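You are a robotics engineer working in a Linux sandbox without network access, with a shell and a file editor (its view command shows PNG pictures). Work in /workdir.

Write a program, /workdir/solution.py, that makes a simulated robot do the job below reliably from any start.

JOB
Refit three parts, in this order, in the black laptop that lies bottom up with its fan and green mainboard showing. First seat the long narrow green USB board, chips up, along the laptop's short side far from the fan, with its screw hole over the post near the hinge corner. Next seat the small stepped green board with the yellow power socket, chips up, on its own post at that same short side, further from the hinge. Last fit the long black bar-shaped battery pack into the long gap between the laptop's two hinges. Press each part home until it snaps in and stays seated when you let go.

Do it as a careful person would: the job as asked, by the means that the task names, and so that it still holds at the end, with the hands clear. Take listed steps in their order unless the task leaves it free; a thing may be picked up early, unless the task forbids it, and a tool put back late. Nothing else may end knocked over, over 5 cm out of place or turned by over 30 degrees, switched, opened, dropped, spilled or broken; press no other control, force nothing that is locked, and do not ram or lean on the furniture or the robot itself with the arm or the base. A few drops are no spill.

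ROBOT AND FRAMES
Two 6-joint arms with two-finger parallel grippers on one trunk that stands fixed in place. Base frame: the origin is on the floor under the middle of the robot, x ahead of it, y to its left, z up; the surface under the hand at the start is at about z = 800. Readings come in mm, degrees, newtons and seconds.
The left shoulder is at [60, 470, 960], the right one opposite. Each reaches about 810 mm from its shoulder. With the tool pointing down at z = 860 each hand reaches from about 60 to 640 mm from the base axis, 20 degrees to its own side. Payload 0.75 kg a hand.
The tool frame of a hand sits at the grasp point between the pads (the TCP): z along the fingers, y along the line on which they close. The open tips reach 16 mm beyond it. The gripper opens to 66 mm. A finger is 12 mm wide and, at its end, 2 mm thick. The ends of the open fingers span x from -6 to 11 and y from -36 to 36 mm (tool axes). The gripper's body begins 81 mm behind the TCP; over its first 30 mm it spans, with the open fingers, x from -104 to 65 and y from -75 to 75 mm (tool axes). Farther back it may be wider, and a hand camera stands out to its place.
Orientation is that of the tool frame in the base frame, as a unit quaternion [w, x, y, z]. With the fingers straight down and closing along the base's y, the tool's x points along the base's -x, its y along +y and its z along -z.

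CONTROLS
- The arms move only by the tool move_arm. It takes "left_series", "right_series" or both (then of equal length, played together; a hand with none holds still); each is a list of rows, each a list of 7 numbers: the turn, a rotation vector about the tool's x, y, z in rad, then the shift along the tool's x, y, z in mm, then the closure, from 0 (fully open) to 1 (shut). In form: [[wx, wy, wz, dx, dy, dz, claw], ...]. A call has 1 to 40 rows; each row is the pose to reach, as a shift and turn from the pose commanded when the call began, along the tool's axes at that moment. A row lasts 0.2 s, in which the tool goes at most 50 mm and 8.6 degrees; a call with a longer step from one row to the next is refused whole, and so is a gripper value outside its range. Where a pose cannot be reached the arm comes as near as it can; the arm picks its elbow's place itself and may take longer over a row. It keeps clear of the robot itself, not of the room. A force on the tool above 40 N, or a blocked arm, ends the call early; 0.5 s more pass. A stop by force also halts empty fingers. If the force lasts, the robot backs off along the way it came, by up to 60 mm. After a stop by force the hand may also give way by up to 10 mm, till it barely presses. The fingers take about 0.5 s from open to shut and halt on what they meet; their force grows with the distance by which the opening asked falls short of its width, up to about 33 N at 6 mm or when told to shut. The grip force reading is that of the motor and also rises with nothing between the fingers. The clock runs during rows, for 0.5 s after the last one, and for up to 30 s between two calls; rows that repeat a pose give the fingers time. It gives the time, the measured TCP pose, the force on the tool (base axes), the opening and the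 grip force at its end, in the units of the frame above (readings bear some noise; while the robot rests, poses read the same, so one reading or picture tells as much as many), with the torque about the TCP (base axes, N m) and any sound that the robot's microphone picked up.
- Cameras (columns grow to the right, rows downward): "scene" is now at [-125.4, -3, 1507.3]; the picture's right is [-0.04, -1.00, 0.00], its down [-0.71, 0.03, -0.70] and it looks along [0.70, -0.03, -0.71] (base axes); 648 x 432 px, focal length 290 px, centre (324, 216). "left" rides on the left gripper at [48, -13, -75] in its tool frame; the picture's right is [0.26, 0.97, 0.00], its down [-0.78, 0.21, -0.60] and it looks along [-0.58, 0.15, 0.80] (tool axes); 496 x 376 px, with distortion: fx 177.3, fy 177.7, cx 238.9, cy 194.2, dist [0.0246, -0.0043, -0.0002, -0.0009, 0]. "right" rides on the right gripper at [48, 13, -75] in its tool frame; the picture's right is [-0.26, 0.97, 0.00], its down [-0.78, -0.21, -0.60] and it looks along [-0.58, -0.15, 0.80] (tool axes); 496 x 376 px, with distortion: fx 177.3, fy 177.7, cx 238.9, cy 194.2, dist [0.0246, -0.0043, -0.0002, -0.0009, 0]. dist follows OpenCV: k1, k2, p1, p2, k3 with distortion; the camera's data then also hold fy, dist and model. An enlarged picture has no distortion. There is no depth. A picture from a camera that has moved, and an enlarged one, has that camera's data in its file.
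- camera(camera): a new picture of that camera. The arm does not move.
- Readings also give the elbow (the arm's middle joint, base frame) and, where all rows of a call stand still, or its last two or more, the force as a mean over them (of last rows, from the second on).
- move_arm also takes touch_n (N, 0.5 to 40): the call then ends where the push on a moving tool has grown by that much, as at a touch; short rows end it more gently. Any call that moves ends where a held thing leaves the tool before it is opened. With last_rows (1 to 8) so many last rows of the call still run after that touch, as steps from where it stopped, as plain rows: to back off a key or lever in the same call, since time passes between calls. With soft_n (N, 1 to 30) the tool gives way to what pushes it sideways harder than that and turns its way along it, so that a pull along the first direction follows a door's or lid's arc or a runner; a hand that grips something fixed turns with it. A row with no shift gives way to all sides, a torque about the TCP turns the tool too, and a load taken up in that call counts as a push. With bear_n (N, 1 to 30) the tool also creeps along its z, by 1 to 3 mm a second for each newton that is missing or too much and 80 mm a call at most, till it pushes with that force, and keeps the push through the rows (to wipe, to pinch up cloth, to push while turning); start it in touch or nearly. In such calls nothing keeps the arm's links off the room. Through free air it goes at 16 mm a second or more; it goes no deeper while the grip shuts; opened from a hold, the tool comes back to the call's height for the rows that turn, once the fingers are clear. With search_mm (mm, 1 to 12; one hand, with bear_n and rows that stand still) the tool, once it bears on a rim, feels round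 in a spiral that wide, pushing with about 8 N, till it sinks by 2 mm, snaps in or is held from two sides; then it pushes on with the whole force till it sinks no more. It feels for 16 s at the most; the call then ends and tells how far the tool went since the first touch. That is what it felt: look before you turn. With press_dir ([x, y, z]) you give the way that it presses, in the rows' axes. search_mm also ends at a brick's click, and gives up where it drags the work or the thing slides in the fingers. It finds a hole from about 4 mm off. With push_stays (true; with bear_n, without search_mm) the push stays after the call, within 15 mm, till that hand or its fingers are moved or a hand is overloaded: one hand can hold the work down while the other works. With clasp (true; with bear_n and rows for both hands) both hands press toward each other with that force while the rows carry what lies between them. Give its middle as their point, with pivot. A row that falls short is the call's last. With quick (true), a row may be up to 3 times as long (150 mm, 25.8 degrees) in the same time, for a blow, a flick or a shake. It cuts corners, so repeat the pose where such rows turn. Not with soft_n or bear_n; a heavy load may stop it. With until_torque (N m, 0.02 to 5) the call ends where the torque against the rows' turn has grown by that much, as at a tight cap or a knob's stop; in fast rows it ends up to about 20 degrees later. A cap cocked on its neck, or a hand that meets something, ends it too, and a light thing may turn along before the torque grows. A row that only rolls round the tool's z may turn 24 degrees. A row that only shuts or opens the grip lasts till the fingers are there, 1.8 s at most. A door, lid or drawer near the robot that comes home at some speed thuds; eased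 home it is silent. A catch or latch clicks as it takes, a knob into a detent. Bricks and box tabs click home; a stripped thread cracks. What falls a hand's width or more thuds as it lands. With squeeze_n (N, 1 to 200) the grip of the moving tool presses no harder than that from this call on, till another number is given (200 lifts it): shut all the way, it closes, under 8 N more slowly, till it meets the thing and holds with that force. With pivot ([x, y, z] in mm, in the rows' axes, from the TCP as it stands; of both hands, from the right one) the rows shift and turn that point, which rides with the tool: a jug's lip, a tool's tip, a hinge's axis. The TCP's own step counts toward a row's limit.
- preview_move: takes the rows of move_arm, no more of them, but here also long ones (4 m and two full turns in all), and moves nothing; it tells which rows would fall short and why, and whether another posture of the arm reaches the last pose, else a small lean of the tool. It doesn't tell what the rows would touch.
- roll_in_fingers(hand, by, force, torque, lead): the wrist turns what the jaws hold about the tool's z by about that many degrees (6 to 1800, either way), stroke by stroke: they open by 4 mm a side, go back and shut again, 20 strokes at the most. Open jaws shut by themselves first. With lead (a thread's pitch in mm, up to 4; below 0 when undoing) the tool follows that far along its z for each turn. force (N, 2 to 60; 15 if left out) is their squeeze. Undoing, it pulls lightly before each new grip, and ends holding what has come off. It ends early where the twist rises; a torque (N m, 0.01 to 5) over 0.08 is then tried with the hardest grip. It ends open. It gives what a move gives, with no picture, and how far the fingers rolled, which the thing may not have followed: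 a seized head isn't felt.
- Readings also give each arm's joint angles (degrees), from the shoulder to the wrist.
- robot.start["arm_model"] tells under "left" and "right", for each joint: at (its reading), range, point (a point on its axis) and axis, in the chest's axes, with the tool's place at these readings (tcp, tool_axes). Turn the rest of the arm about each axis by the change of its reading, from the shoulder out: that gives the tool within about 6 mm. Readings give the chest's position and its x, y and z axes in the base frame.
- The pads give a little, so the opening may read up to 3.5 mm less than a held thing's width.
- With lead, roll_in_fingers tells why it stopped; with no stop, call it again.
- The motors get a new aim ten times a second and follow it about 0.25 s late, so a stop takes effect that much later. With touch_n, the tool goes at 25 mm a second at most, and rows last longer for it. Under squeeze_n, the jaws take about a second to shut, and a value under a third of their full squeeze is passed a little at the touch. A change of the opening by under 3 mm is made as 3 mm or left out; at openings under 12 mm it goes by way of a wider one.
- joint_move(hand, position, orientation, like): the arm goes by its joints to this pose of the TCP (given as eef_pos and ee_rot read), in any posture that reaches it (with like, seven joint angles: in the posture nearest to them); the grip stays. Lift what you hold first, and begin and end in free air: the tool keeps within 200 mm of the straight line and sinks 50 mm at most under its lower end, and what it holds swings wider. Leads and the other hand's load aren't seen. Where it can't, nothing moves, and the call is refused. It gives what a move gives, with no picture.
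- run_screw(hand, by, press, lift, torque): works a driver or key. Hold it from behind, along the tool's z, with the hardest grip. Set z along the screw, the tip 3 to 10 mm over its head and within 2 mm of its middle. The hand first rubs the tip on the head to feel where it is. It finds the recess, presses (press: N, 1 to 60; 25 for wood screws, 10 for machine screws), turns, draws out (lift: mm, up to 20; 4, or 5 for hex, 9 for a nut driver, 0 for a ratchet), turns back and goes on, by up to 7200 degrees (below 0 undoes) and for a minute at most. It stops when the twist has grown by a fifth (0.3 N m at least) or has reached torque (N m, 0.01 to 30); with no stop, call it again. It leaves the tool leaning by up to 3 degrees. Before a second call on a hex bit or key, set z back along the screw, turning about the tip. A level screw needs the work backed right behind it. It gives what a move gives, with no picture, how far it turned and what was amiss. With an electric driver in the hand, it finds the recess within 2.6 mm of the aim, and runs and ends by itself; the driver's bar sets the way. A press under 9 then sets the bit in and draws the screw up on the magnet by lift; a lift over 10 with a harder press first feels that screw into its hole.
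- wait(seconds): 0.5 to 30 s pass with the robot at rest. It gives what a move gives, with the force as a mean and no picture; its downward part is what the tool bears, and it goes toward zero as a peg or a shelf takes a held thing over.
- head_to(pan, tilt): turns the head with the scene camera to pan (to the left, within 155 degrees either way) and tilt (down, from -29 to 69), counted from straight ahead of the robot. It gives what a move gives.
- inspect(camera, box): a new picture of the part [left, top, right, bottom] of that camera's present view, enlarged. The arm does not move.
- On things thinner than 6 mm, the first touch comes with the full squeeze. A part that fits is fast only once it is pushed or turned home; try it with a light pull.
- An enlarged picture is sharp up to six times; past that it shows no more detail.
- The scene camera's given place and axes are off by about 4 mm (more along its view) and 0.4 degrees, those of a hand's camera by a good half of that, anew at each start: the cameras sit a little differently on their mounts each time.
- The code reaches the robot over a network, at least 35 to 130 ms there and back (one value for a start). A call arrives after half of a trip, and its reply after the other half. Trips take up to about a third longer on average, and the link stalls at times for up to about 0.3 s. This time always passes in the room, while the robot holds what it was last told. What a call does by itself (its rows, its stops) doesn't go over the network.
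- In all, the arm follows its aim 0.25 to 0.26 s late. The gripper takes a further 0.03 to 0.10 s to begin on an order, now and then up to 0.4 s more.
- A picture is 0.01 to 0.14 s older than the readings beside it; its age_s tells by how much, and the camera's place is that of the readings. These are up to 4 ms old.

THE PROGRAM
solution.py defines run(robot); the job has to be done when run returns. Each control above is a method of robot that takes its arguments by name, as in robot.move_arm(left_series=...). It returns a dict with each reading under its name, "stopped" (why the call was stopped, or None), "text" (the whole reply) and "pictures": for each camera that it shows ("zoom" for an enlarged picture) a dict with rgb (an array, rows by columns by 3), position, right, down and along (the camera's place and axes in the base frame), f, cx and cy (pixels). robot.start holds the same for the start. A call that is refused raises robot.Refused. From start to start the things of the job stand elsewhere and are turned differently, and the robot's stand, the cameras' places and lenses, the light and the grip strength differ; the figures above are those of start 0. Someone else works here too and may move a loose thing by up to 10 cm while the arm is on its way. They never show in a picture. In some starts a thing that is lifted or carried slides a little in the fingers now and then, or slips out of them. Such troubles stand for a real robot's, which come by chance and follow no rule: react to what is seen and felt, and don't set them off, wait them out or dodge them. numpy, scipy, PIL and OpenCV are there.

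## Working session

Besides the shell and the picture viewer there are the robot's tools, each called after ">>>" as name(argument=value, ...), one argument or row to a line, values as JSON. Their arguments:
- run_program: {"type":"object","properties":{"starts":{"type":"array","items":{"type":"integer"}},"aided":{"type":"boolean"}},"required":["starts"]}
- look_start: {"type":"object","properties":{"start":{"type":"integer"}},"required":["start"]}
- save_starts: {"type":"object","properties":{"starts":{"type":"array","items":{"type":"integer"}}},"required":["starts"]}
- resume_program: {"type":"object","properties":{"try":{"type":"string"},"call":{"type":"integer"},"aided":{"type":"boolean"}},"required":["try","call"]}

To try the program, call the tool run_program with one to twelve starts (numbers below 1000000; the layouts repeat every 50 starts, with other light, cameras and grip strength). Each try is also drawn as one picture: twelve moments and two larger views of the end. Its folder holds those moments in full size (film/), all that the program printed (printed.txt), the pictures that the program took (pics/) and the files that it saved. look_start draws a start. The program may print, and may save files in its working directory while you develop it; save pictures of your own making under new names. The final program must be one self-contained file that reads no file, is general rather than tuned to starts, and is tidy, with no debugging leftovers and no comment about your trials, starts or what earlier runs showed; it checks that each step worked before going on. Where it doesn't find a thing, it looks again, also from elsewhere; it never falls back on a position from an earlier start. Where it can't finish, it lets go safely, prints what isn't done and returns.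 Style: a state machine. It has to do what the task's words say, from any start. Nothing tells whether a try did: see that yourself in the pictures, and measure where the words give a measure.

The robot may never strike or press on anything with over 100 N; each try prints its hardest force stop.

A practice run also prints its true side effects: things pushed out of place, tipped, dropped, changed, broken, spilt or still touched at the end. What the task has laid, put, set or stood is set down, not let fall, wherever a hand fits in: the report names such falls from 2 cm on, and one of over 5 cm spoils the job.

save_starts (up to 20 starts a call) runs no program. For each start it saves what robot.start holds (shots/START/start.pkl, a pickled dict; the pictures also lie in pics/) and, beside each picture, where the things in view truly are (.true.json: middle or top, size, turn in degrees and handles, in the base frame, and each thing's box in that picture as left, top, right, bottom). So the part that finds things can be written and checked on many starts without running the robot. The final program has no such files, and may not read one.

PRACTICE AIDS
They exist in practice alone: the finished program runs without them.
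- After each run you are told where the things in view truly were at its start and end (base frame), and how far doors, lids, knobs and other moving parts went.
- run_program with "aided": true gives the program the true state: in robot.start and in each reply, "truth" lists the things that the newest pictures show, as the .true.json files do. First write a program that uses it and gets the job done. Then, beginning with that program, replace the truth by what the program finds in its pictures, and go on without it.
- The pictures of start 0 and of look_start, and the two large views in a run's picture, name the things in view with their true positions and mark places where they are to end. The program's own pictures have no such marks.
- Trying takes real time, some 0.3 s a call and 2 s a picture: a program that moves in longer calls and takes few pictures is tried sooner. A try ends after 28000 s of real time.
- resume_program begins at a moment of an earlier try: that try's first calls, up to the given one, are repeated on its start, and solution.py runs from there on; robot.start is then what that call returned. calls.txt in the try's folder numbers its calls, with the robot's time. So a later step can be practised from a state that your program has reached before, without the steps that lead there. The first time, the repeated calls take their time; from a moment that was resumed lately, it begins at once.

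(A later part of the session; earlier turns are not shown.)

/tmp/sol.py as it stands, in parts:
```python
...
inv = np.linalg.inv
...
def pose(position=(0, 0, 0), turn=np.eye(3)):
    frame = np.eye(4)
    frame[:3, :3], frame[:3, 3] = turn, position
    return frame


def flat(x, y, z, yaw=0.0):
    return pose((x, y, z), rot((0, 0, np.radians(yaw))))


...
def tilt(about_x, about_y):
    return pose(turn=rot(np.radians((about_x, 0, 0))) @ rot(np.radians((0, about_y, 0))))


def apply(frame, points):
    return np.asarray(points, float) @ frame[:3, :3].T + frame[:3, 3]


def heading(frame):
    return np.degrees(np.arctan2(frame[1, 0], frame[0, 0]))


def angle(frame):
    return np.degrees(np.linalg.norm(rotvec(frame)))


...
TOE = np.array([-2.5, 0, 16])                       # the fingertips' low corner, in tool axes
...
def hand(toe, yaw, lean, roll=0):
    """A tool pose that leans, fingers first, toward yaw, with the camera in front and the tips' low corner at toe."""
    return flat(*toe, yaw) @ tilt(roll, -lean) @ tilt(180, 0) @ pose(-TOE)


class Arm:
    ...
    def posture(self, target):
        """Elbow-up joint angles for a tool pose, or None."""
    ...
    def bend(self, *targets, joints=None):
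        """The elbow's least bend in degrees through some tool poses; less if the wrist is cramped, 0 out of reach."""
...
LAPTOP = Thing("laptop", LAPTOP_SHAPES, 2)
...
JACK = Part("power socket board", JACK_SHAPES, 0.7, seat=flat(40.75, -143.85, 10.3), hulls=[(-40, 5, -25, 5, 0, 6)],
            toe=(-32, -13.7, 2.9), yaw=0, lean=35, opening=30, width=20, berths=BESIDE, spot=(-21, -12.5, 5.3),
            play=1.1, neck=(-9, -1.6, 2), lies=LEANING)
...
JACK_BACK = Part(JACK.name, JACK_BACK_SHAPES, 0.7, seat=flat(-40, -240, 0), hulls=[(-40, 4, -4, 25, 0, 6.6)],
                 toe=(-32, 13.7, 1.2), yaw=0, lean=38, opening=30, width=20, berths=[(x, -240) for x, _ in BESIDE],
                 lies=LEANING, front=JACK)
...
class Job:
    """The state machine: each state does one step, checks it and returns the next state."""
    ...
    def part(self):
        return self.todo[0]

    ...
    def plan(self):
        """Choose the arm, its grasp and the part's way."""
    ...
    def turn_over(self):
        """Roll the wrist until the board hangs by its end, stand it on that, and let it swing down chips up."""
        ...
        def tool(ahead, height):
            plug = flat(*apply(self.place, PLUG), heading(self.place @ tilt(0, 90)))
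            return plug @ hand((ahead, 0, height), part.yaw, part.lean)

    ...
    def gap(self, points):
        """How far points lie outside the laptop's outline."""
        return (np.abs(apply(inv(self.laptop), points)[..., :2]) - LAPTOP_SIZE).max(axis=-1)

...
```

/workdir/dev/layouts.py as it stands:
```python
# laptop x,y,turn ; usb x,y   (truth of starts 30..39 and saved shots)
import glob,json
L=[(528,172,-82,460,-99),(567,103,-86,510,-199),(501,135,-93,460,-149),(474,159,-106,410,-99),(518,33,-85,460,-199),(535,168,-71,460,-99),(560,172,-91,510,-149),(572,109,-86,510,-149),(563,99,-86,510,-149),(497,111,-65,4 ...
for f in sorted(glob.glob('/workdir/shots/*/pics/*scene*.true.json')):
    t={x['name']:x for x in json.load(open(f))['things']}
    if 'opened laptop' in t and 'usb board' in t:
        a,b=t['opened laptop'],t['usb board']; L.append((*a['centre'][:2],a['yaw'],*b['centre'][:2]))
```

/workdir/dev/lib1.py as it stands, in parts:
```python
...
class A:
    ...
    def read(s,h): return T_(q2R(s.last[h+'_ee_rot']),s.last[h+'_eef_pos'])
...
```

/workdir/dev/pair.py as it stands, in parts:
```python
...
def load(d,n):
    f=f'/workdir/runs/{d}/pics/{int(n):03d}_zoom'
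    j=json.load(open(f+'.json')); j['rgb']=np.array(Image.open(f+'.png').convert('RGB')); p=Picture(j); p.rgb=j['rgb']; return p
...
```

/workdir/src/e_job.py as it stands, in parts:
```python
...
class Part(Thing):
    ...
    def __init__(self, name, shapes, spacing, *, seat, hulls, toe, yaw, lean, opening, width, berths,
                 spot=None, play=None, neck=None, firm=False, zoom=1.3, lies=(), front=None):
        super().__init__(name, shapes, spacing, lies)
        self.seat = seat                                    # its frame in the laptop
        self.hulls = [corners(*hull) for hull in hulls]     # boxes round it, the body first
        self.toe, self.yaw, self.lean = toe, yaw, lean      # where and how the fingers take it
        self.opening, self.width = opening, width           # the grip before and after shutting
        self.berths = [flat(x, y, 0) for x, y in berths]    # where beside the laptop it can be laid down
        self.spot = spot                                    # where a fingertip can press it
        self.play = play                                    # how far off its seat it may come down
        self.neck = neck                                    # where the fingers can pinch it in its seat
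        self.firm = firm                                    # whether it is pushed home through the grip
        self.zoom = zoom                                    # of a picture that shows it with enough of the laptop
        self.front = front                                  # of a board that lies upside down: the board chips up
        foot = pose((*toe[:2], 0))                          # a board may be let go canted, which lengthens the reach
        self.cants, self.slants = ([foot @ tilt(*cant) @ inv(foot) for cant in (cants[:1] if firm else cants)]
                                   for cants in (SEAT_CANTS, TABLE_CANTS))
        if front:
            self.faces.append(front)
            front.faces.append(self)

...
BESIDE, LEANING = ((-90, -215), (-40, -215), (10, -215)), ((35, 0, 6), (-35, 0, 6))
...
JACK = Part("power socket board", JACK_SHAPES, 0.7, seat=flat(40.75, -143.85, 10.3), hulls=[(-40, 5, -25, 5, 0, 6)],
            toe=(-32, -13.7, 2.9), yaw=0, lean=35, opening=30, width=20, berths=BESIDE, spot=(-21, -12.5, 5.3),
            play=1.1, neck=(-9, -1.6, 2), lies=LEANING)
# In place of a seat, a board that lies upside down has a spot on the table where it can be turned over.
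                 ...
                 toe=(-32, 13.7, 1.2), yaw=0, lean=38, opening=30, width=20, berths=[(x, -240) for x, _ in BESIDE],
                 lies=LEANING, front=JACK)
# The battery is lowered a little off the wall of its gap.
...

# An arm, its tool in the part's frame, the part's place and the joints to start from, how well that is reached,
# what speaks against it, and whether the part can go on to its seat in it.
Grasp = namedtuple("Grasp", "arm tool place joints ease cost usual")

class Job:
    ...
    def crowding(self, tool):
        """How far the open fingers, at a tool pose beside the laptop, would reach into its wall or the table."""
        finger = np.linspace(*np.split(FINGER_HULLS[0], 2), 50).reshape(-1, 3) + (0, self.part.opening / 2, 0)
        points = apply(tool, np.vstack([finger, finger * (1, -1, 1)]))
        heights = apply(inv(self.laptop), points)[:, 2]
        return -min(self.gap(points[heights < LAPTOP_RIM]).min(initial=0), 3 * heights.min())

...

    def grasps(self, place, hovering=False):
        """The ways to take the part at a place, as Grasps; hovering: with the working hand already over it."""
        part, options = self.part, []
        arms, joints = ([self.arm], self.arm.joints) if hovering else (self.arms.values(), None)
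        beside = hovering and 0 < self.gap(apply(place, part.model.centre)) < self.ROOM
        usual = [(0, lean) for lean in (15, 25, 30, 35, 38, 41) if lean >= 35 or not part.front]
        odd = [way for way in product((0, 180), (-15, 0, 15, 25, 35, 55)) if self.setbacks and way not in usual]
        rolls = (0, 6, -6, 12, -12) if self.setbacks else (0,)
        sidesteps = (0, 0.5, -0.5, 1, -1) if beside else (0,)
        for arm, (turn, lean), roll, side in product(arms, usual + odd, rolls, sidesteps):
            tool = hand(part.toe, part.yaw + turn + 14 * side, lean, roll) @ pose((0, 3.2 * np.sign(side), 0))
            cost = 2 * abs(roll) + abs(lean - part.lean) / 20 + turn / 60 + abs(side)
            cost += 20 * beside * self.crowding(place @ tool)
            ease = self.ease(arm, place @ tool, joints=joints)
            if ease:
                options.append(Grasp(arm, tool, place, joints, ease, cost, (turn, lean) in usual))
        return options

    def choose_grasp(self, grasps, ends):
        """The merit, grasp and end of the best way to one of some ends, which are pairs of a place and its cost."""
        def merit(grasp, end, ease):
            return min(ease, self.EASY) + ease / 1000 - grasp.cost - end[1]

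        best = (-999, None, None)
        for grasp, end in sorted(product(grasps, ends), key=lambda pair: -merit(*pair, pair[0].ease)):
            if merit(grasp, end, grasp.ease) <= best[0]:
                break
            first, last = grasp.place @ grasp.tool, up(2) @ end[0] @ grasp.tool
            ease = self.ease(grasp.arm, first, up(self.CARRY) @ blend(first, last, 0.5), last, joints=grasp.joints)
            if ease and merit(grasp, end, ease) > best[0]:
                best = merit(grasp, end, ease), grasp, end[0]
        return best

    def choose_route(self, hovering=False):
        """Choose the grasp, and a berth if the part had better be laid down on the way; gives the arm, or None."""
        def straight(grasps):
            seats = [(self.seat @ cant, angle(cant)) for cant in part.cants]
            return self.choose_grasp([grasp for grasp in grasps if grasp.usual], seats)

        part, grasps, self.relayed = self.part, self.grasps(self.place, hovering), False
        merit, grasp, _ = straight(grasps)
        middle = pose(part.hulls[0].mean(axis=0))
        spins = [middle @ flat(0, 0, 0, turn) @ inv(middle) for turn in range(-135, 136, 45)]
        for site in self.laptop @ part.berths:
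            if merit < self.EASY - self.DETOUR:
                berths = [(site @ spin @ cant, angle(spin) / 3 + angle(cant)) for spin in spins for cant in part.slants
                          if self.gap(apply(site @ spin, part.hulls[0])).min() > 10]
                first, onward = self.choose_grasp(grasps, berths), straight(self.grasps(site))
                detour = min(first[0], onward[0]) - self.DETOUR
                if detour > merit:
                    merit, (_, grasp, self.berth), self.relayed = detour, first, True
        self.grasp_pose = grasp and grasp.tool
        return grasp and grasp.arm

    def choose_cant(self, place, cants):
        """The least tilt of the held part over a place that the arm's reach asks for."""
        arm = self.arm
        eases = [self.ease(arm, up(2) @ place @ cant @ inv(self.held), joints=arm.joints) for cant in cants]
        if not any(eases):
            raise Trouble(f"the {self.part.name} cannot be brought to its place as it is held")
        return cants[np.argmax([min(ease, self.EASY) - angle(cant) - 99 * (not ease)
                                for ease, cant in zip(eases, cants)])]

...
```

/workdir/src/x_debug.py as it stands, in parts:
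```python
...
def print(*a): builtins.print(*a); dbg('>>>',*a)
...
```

```bash
cd /workdir && cat > dev/plan1.py <<'E'
import sys,pickle,time; sys.path[:0]=['/tmp','/workdir/dev']
import numpy as np, sol
from sol import *
from layouts import L
class R: start=pickle.load(open('/workdir/shots/0/start.pkl','rb')); Refused=Exception
class Done(Exception): pass
rng=np.random.default_rng(int(sys.argv[1]))
for n in range(int(sys.argv[2])):
    lx,ly,t,ux,uy=L[rng.integers(len(L))]
    j=Job(R()); j.change_to=lambda arm,j=j: setattr(j,'arm',arm); j.set_back=lambda r,j=j: None
    lap=flat(lx,ly,800,t+90); p=(JACK,JACK_BACK)[rng.integers(2)]; j.todo=[p]; j.setbacks=1
    a,b=np.array([ux+118,uy+7]),apply(lap@JACK.seat,(-17,-10,0))[:2]
    c=a+(b-a)*rng.uniform(0,1.1)+rng.normal(0,12,2); h=rng.uniform(-180,180)
    j.laptop=lap; g=j.gap(np.r_[c,800]); tl=(0,0); z=800
    if g<0: z=811
    elif g<18: w=np.radians(t+90-h); tl=tuple(28*np.array([np.cos(w),np.sin(w)])); z=807
    j.surveyed={LAPTOP:lap,p:flat(*c,z+3,h)@tilt(*tl)@pose(-p.hulls[0].mean(0))}
    out=[]; t0=time.time()
    for step in range(7):
        try: j.plan()
        except Trouble as e: out.append('FAIL'); break
        A=j.arm; tool=j.place@j.grasp_pose
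        d='%s%d(%d)'%(A.side[0],round(np.degrees(np.arccos(-tool[2,2]))),A.bend(tool))+('rev' if j.grasp_pose[0,0]<0 else '')
        if j.relayed:
            out.append(d+'>berth%d'%round(heading(inv(lap)@j.berth))); m=j.part.hulls[0].mean(0)
            j.surveyed[j.part]=flat(*j.berth[:2,3],800,heading(j.berth))
        elif j.part.front:
            A.joints=A.posture(tool); j.ground=lap; j.held=inv(j.grasp_pose); S={}
            def tr(goal): S['a']=goal; raise Done
            j.transport=tr
            try: j.turn_over(); out.append(d+'>NOFLIP'); j.surveyed[j.part]=lap@j.part.berths[0]
            except Done:
                s=S['a']; hd=heading(s); out.append(d+'>flip%d'%round(hd-t-90)); j.todo=[JACK]; j.surveyed[JACK]=flat(*apply(s,TOE)[:2],800,hd)
        else: out.append(d+'>seat'); break
    print((lx,ly,t),c.round(),'gap %d'%g,'h %d'%h,'back' if p.front else 'top',np.round(tl),' '.join(out),'%.0fs'%(time.time()-t0),flush=True)
E
(python3 dev/plan1.py 1 30 > /tmp/p1.txt &  python3 dev/plan1.py 2 30 > /tmp/p2.txt; wait); cat /tmp/p1.txt /tmp/p2.txt
```

```text
(578.0, 112.0, -82.0) [627. -48.] gap -4 h -67 back [0 0] FAIL 14s
(523.0, 130.0, -93.0) [549. -31.] gap -10 h -170 top [0 0] r35(49)rev>berth135 r15(71)rev>berth0 r35(98)>seat 30s
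(523.0, 130.0, -93.0) [546. -75.] gap 33 h -70 back [0 0] r35(42)rev>berth0 r38(99)>flip-3 r35(102)>seat 15s
(474, 159, -106) [514. -87.] gap 55 h -85 top [0 0] r15(51)>berth0 l35(86)>seat 7s
(528, 172, -82) [592. -44.] gap 53 h 166 back [0 0] r37(39)rev>berth90 r0(60)rev>berth0 r38(88)>flip8 r41(61)>seat 31s
(501, 135, -93) [536. -67.] gap 29 h 169 back [0 0] r16(43)rev>berth0 r38(100)>flip-3 r35(104)>seat 14s
(606.0, 41.0, -70.0) [ 621. -184.] gap 46 h 40 back [0 0] r15(55)rev>berth0 r38(44)>flip-5 r41(54)>seat 22s
(534.0, 197.0, -93.0) [ 571. -106.] gap 130 h -157 back [0 0] r15(41)>berth0 r38(79)>flip-3 l35(60)>seat 14s
(578.0, 112.0, -82.0) [615. -44.] gap -9 h 122 back [0 0] FAIL 13s
(539.0, 162.0, -88.0) [595. -41.] gap 35 h 115 back [0 0] FAIL 12s
(501, 135, -93) [515. -27.] gap -8 h -111 back [0 0] r35(64)rev>berth0 r38(100)>flip-3 r35(104)>seat 13s
(578.0, 112.0, -82.0) [634. -44.] gap -8 h -10 top [0 0] r40(35)>seat 14s
(491.0, 111.0, -98.0) [ 531. -153.] gap 85 h 120 top [0 0] r0(48)rev>berth0 r35(103)>seat 12s
(569.0, 102.0, -100.0) [ 616. -112.] gap 32 h 166 top [0 0] r26(27)rev>berth0 r35(94)>seat 16s
(518.0, 128.0, -78.0) [572. -62.] gap 27 h 32 top [0 0] r38(53)>seat 4s
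(518.0, 128.0, -78.0) [570. -55.] gap 19 h 138 top [0 0] FAIL 14s
(501, 135, -93) [ 564. -129.] gap 89 h 119 back [0 0] r6(41)rev>berth0 r38(100)>flip-3 r35(104)>seat 14s
(497, 111, -65) [571. -30.] gap -11 h -65 top [0 0] FAIL 27s
(528, 172, -82) [580. -71.] gap 77 h -85 back [0 0] r35(37)rev>berth-45 r38(54)>flip8 r41(61)>seat 18s
(491.0, 102.0, -91.0) [ 569. -131.] gap 61 h 81 top [0 0] r15(50)rev>berth0 r35(97)>seat 16s
(511.0, 154.0, -90.0) [568. -76.] gap 60 h 111 back [0 0] r19(43)rev>berth0 r38(96)>flip0 r38(101)>seat 15s
(563, 99, -86) [ 599. -107.] gap 37 h -92 top [0 0] r26(38)rev>berth0 r35(78)>seat 16s
(518, 33, -85) [ 578. -188.] gap 55 h 71 top [0 0] r15(63)rev>berth0 r35(61)>seat 16s
(534.0, 197.0, -93.0) [558. -31.] gap 56 h -15 top [0 0] l41(45)>seat 4s
(560, 172, -91) [566. -24.] gap 25 h -18 back [0 0] l41(50)>flip-26 l41(68)>seat 6s
(491.0, 102.0, -91.0) [ 555. -124.] gap 54 h -66 top [0 0] r35(39)rev>berth0 r35(97)>seat 13s
(523.0, 130.0, -93.0) [559. -73.] gap 30 h 104 top [0 0] r19(46)rev>berth0 r35(98)>seat 15s
(480.0, 135.0, -79.0) [527. -51.] gap 21 h 0 back [0 0] r38(68)>flip11 r30(51)>seat 6s
(491.0, 102.0, -91.0) [560. -94.] gap 25 h 2 top [0 0] r35(74)>seat 3s
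(563, 99, -86) [ 615. -108.] gap 40 h -126 back [0 0] r35(53)rev>berth-45 r38(70)>flip4 r35(63)>seat 18s
(461.0, 73.0, -101.0) [ 499. -152.] gap 43 h 36 top [0 0] r31(46)>seat 10s
(461.0, 73.0, -101.0) [ 522. -126.] gap 14 h 56 back [ 11. -26.] r11(47)rev>berth0 r38(112)>flip-11 r35(111)>seat 12s
(497, 111, -65) [ 533. -131.] gap 64 h -27 back [0 0] r35(65)>flip0 r30(48)>seat 6s
(560, 172, -91) [571.  30.] gap -27 h -112 back [0 0] FAIL 13s
(495.0, 77.0, -91.0) [ 547. -123.] gap 28 h -65 top [0 0] r35(42)rev>berth0 r35(91)>seat 14s
(513.0, 98.0, -93.0) [ 533. -119.] gap 45 h -142 back [0 0] r15(62)>berth0 r38(102)>flip-3 r35(100)>seat 15s
(574.0, 79.0, -80.0) [637. -63.] gap -19 h 51 top [0 0] r38(50)>berth45 r15(70)rev>berth0 r35(58)>seat 34s
(578.0, 112.0, -82.0) [636. -96.] gap 43 h -22 top [0 0] r37(43)>seat 14s
(511.0, 154.0, -90.0) [540. -59.] gap 42 h 69 back [0 0] r15(50)rev>berth0 r38(96)>flip0 r38(101)>seat 14s
(491.0, 111.0, -98.0) [ 524. -108.] gap 42 h -166 top [0 0] r15(59)>berth0 r35(103)>seat 11s
(591.0, 79.0, -70.0) [649. -85.] gap 3 h -41 back [13. 25.] FAIL 14s
(480.0, 135.0, -79.0) [534. -43.] gap 15 h -109 back [-14.  24.] r41(56)>berth0 r38(74)>flip11 r30(51)>seat 17s
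(569.0, 102.0, -100.0) [ 613. -126.] gap 46 h 119 top [0 0] FAIL 12s
(470.0, 110.0, -87.0) [486. -53.] gap -6 h 1 top [0 0] r35(79)>seat 3s
(606.0, 41.0, -70.0) [ 663. -107.] gap -11 h 2 back [0 0] r38(42)>flip-5 r41(54)>seat 8s
(491.0, 102.0, -91.0) [ 583. -115.] gap 45 h -164 back [0 0] r15(36)>berth0 r38(100)>flip-1 r35(93)>seat 15s
(599.0, 88.0, -78.0) [665. -57.] gap -14 h -73 top [0 0] FAIL 15s
(578.0, 112.0, -82.0) [626. -33.] gap -19 h -19 top [0 0] FAIL 15s
(572, 109, -86) [ 629. -147.] gap 89 h 8 top [0 0] r41(66)>seat 4s
(491.0, 111.0, -98.0) [ 514. -134.] gap 69 h -71 top [0 0] r15(39)>seat 3s
(572, 109, -86) [ 626. -100.] gap 42 h -158 back [0 0] r35(50)rev>berth135 r0(63)rev>berth0 r38(80)>flip4 r41(64)>seat 34s
(480.0, 135.0, -79.0) [525. -20.] gap -9 h -113 top [0 0] r25(44)rev>berth0 r35(73)>seat 16s
(501, 135, -93) [537. -76.] gap 38 h 105 top [0 0] r16(45)rev>berth0 r35(100)>seat 15s
(572, 109, -86) [625. -26.] gap -31 h -88 top [0 0] FAIL 14s
(501, 135, -93) [550. -81.] gap 43 h 116 back [0 0] r19(50)rev>berth0 r38(100)>flip-3 r35(104)>seat 14s
(534.0, 197.0, -93.0) [547.   9.] gap 17 h 37 back [ 21. -18.] r39(62)rev>berth0 r38(79)>flip-3 l35(60)>seat 12s
(567, 103, -86) [ 626. -177.] gap 113 h 76 back [0 0] r38(60)>berth45 r15(60)rev>berth0 r38(78)>flip4 r38(63)>seat 31s
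(491.0, 111.0, -98.0) [502. -58.] gap -3 h -178 top [0 0] r15(46)>berth0 r35(103)>seat 11s
(528, 172, -82) [565.  -5.] gap 10 h -12 back [26. 10.] r38(57)>flip8 r41(61)>seat 7s
(591.0, 79.0, -70.0) [ 641. -142.] gap 54 h -91 back [0 0] r37(39)rev>berth-90 r6(48)rev>berth0 r35(45)>flip-5 r41(60)>seat 38s
```

```bash
cd /workdir && python3 - <<'E'
def sub(f,a,b,n=1):
    s=open(f).read(); assert s.count(a)==n,(f,a,s.count(a)); open(f,'w').write(s.replace(a,b))
J='src/e_job.py'
s=open(J).read()
a=s.index('    def grasps(self'); b=s.index('    def choose_grasp(self')
s=s[:a]+'''    def grasps(self, place, holds, hovering=False):
        """The Grasps in which an arm can take the part at a place; hovering: with the working hand over it."""
        part, options = self.part, []
        arms, joints = ([self.arm], self.arm.joints) if hovering else (self.arms.values(), None)
        beside = hovering and 0 < self.gap(apply(place, part.model.centre)) < self.ROOM
        rolls = (0, 6, -6, 12, -12) if self.setbacks else (0,)
        sidesteps = (0, 0.5, -0.5, 1, -1) if beside else (0,)
        for arm, (toe, turn, lean), roll, side in product(arms, holds, rolls, sidesteps):
            tool = hand(toe, part.yaw + turn + 14 * side, lean, roll) @ pose((0, 3.2 * np.sign(side), 0))
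            cost = 2 * abs(roll) + abs(lean - part.lean) / 20 + 4 * bool(turn) + abs(side)
            cost += 20 * beside * self.crowding(place @ tool)
            ease = self.ease(arm, place @ tool, joints=joints)
            if ease:
                options.append(Grasp(arm, tool, place, joints, ease, cost))
        return options

'''+s[b:]
a=s.index('    def choose_route(self'); b=s.index('    def choose_cant(self')
s=s[:a]+'''    def choose_route(self, hovering=False):
        """Choose the grasp, and a berth if the part had better be laid down on the way; gives the arm, or None."""
        part, self.relayed = self.part, False
        seats = [(self.seat @ cant, angle(cant)) for cant in part.cants]
        grasps = self.grasps(self.place, part.holds, hovering)
        merit, grasp, _ = self.choose_grasp(grasps, seats)
        if merit < self.EASY - self.DETOUR and self.setbacks:
            grasps += self.grasps(self.place, part.odd_holds, hovering)
        middle = pose(part.hulls[0].mean(axis=0))
        spins = [middle @ flat(0, 0, 0, turn) @ inv(middle) for turn in range(-135, 136, 45)]
        for site in self.laptop @ part.berths:
            if merit < self.EASY - self.DETOUR:
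                berths = [(site @ spin @ cant, angle(spin) / 3 + angle(cant)) for spin in spins for cant in part.slants
                          if self.gap(apply(site @ spin, part.hulls[0])).min() > 10]
                first = self.choose_grasp(grasps, berths)
                onward = self.choose_grasp(self.grasps(site, part.holds), seats)
                detour = min(first[0], onward[0]) - self.DETOUR
                if detour > merit:
                    merit, (_, grasp, self.berth), self.relayed = detour, first, True
        self.grasp_pose = grasp and grasp.tool
        return grasp and grasp.arm

'''+s[b:]
open(J,'w').write(s)
sub(J,'''# An arm, its tool in the part's frame, the part's place and the joints to start from, how well that is reached,
# what speaks against it, and whether the part can go on to its seat in it.
Grasp = namedtuple("Grasp", "arm tool place joints ease cost usual")''','''# An arm, its tool in the part's frame, the part's place, the joints to start from, how easily it is reached, and what
# speaks against it.
Grasp = namedtuple("Grasp", "arm tool place joints ease cost")''')
sub(J,'neck=None, firm=False','neck=None, flank=None, firm=False')
sub(J,'''        foot = pose((*toe[:2], 0))  ''','''        # Toe, turn and lean of the fingers: for its way to the seat, and for fetching it from wherever it fell.
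        self.holds = [(toe, 0, lean) for lean in (15, 25, 30, 35, 38, 41) if lean >= 35 or not front]
        sides = [(toe, 0), (toe, 180)] + [(flank, turn) for turn in (90, -90) if flank]
        self.odd_holds = [(*side, lean) for side in sides for lean in (0, 15, 25, 35, 41, 55)]
        foot = pose((*toe[:2], 0))  ''')
sub(J,'''play=1.1, neck=(-9, -1.6, 2), lies=LEANING)''','''play=1.1, neck=(-9, -1.6, 2), flank=(-29.5, -18, 2.9), lies=LEANING)''')
sub(J,'''                 lies=LEANING, front=JACK)''','''                 flank=(-29.5, 18, 1.5), lies=LEANING, front=JACK)''')
sub(J,'opening=30, width=20,','opening=30, width=19,',2)
sub('dev/plan1.py',"('rev' if j.grasp_pose[0,0]<0 else '')","'/%d'%round(heading(j.grasp_pose))")
E
./mk; cp solution.py /tmp/sol.py; (python3 dev/plan1.py 1 30 > /tmp/p1.txt &  python3 dev/plan1.py 2 30 > /tmp/p2.txt; wait); cat /tmp/p1.txt /tmp/p2.txt | sed 's/\.0//g' | grep -E "FAIL|NOFLIP|berth.*berth|/-?90"
```

```text
(578, 112, -82) [627. -48.] gap -4 h -67 back [0 0] r41(42)/90>berth-90 r0(51)/0>berth0 r38(69)/0>flip8 r41(43)/0>seat 17s
(523, 130, -93) [549. -31.] gap -10 h -170 top [0 0] r35(49)/180>berth135 r15(71)/180>berth0 r35(98)/0>seat 24s
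(528, 172, -82) [592. -44.] gap 53 h 166 back [0 0] r41(44)/-90>berth135 r15(38)/-90>berth-45 r38(54)/0>flip8 r41(61)/0>seat 24s
(501, 135, -93) [536. -67.] gap 29 h 169 back [0 0] r15(39)/-90>berth-45 r38(64)/0>flip-3 r35(104)/0>seat 11s
(606, 41, -70) [ 621. -184.] gap 46 h 40 back [0 0] r35(62)/0>flip45 r15(57)/-90>berth0 r35(39)/0>seat 32s
(578, 112, -82) [615. -44.] gap -9 h 122 back [0 0] r41(55)/-85>berth45 r15(54)/90>berth0 r38(69)/0>flip8 r41(43)/0>seat 23s
(539, 162, -88) [595. -41.] gap 35 h 115 back [0 0] r41(63)/-90>berth45 r35(59)/90>berth0 r38(92)/0>flip2 r41(91)/0>seat 16s
(569, 102, -100) [ 616. -112.] gap 32 h 166 top [0 0] r35(44)/-86>berth-90 r0(69)/0>berth0 r35(94)/0>seat 28s
(518, 128, -78) [570. -55.] gap 19 h 138 top [0 0] r35(61)/-90>berth135 r0(36)/180>berth0 r35(67)/0>seat 35s
(497, 111, -65) [571. -30.] gap -11 h -65 top [0 0] r35(57)/90>berth-90 r35(70)/90>berth-90 r35(70)/90>berth-90 r35(70)/90>berth-90 r35(70)/90>berth-90 r35(70)/90>berth-90 r35(70)/90>berth-90 91s
(528, 172, -82) [580. -71.] gap 77 h -85 back [0 0] r41(57)/90>berth-90 r0(49)/0>berth0 r38(88)/0>flip8 r41(61)/0>seat 15s
(491, 102, -91) [ 569. -131.] gap 61 h 81 top [0 0] r35(71)/-90>berth0 r35(97)/0>seat 11s
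(511, 154, -90) [568. -76.] gap 60 h 111 back [0 0] r15(42)/-90>berth0 r38(96)/0>flip0 r38(101)/0>seat 7s
(518, 33, -85) [ 578. -188.] gap 55 h 71 top [0 0] r35(76)/-90>berth0 r35(61)/0>seat 11s
(523, 130, -93) [559. -73.] gap 30 h 104 top [0 0] r25(55)/-90>berth0 r35(98)/0>seat 10s
(461, 73, -101) [ 522. -126.] gap 14 h 56 back [ 11. -26.] r34(78)/-90>berth0 r38(112)/0>flip-11 r35(111)/0>seat 5s
(560, 172, -91) [571.  30.] gap -27 h -112 back [0 0] l35(54)/90>berth-90 r0(43)/0>berth0 r38(84)/0>flip-1 l41(35)/0>seat 27s
(574, 79, -80) [637. -63.] gap -19 h 51 top [0 0] r38(50)/0>berth45 r25(59)/-90>berth0 r35(58)/0>seat 26s
(578, 112, -82) [636. -96.] gap 43 h -22 top [0 0] r41(54)/90>berth0 r41(68)/0>seat 11s
(491, 111, -98) [ 524. -108.] gap 42 h -166 top [0 0] r15(41)/-90>berth0 r35(103)/0>seat 9s
(491, 102, -91) [ 583. -115.] gap 45 h -164 back [0 0] r25(55)/180>berth45 r35(90)/90>berth0 r38(94)/0>flip-1 r35(93)/0>seat 16s
(599, 88, -78) [665. -57.] gap -14 h -73 top [0 0] FAIL 13s
(578, 112, -82) [626. -33.] gap -19 h -19 top [0 0] r41(38)/90>berth0 r41(68)/0>seat 14s
(572, 109, -86) [ 626. -100.] gap 42 h -158 back [0 0] r41(59)/180>berth135 r0(66)/90>berth0 r38(80)/0>flip4 r41(64)/0>seat 25s
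(501, 135, -93) [537. -76.] gap 38 h 105 top [0 0] r25(64)/-90>berth0 r35(100)/0>seat 13s
(572, 109, -86) [625. -26.] gap -31 h -88 top [0 0] FAIL 14s
(501, 135, -93) [550. -81.] gap 43 h 116 back [0 0] r25(50)/-90>berth0 r38(100)/0>flip-3 r35(104)/0>seat 10s
(534, 197, -93) [547.   9.] gap 17 h 37 back [ 21. -18.] r32(44)/-90>berth0 r38(79)/0>flip-3 l35(60)/0>seat 6s
(567, 103, -86) [ 626. -177.] gap 113 h 76 back [0 0] r15(40)/-90>berth0 r38(78)/0>flip4 r38(63)/0>seat 11s
(491, 111, -98) [502. -58.] gap -3 h -178 top [0 0] r15(39)/-90>berth0 r35(103)/0>seat 12s
(591, 79, -70) [ 641. -142.] gap 54 h -91 back [0 0] r41(53)/90>berth-90 r41(56)/90>berth-90 r41(56)/90>berth-90 r41(56)/90>berth-90 r41(56)/90>berth-90 r41(56)/90>berth-90 r41(56)/90>berth-90 61s
```

```bash
cd /workdir && cat > /tmp/dbg.py <<'E'
import sys,pickle,time; sys.path[:0]=['/tmp','/workdir/dev']
from sol import *
np.set_printoptions(suppress=True,precision=1)
class R: start=pickle.load(open('/workdir/shots/0/start.pkl','rb')); Refused=Exception
j=Job(R()); lap=j.laptop=flat(497,111,800,25); j.todo=[JACK]; j.setbacks=1; A=j.arms['right']
m=pose(JACK.hulls[0].mean(0))
for x in (-90,-40):
  for turn in (-90,-45,0):
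    P=lap@flat(x,-215,0)@m@flat(0,0,0,turn)@inv(m)
    for t,toe in ((0,JACK.toe),(90,(-29.5,-18,2.9))):
        print(x,turn,t,[(l,round(j.ease(A,P@hand(toe,t,l)))) for l in (0,15,25,35,41)],np.degrees(A.posture(P@hand(toe,t,35))) if A.posture(P@hand(toe,t,35)) is not None else None)
E
python3 /tmp/dbg.py
```

```text
-90 -90 0 [(0, 61), (15, 54), (25, 48), (35, 39), (41, 0)] [ 50.5  63.   39.  -31.3  94.1 -62.3]
-90 -90 90 [(0, 35), (15, 54), (25, 75), (35, 41), (41, 31)] [  42.7   31.   102.2  -38.2   16.4 -128.4]
-90 -45 0 [(0, 65), (15, 76), (25, 81), (35, 85), (41, 87)] [ 50.8  39.7  85.2 -43.9  51.4 -82.1]
-90 -45 90 [(0, 66), (15, 83), (25, 92), (35, 74), (41, 71)] [29.4 32.5 99.3 49.5 29.4 99.4]
-90 0 0 [(0, 29), (15, 47), (25, 71), (35, 36), (41, 27)] [  40.9   29.6  105.   -38.8   14.5 -129. ]
-90 0 90 [(0, 66), (15, 70), (25, 72), (35, 72), (41, 72)] [23.6 46.4 72.  38.3 67.8 71.6]
-40 -90 0 [(0, 30), (15, 0), (25, 0), (35, 0), (41, 0)] None
-40 -90 90 [(0, 30), (15, 44), (25, 67), (35, 53), (41, 35)] [  40.9   37.9   88.7  -25.6   21.3 -142.9]
-40 -45 0 [(0, 38), (15, 56), (25, 64), (35, 69), (41, 72)] [ 48.5  47.7  69.5 -40.2  55.9 -90.4]
-40 -45 90 [(0, 40), (15, 65), (25, 76), (35, 85), (41, 80)] [ 29.   39.9  84.8  41.5  34.7 108.5]
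-40 0 0 [(0, 25), (15, 38), (25, 60), (35, 48), (41, 30)] [  39.2   36.4   91.8  -25.1   19.4 -144.5]
-40 0 90 [(0, 41), (15, 47), (25, 49), (35, 49), (41, 49)] [23.7 57.8 49.4 36.1 76.7 78.9]
```

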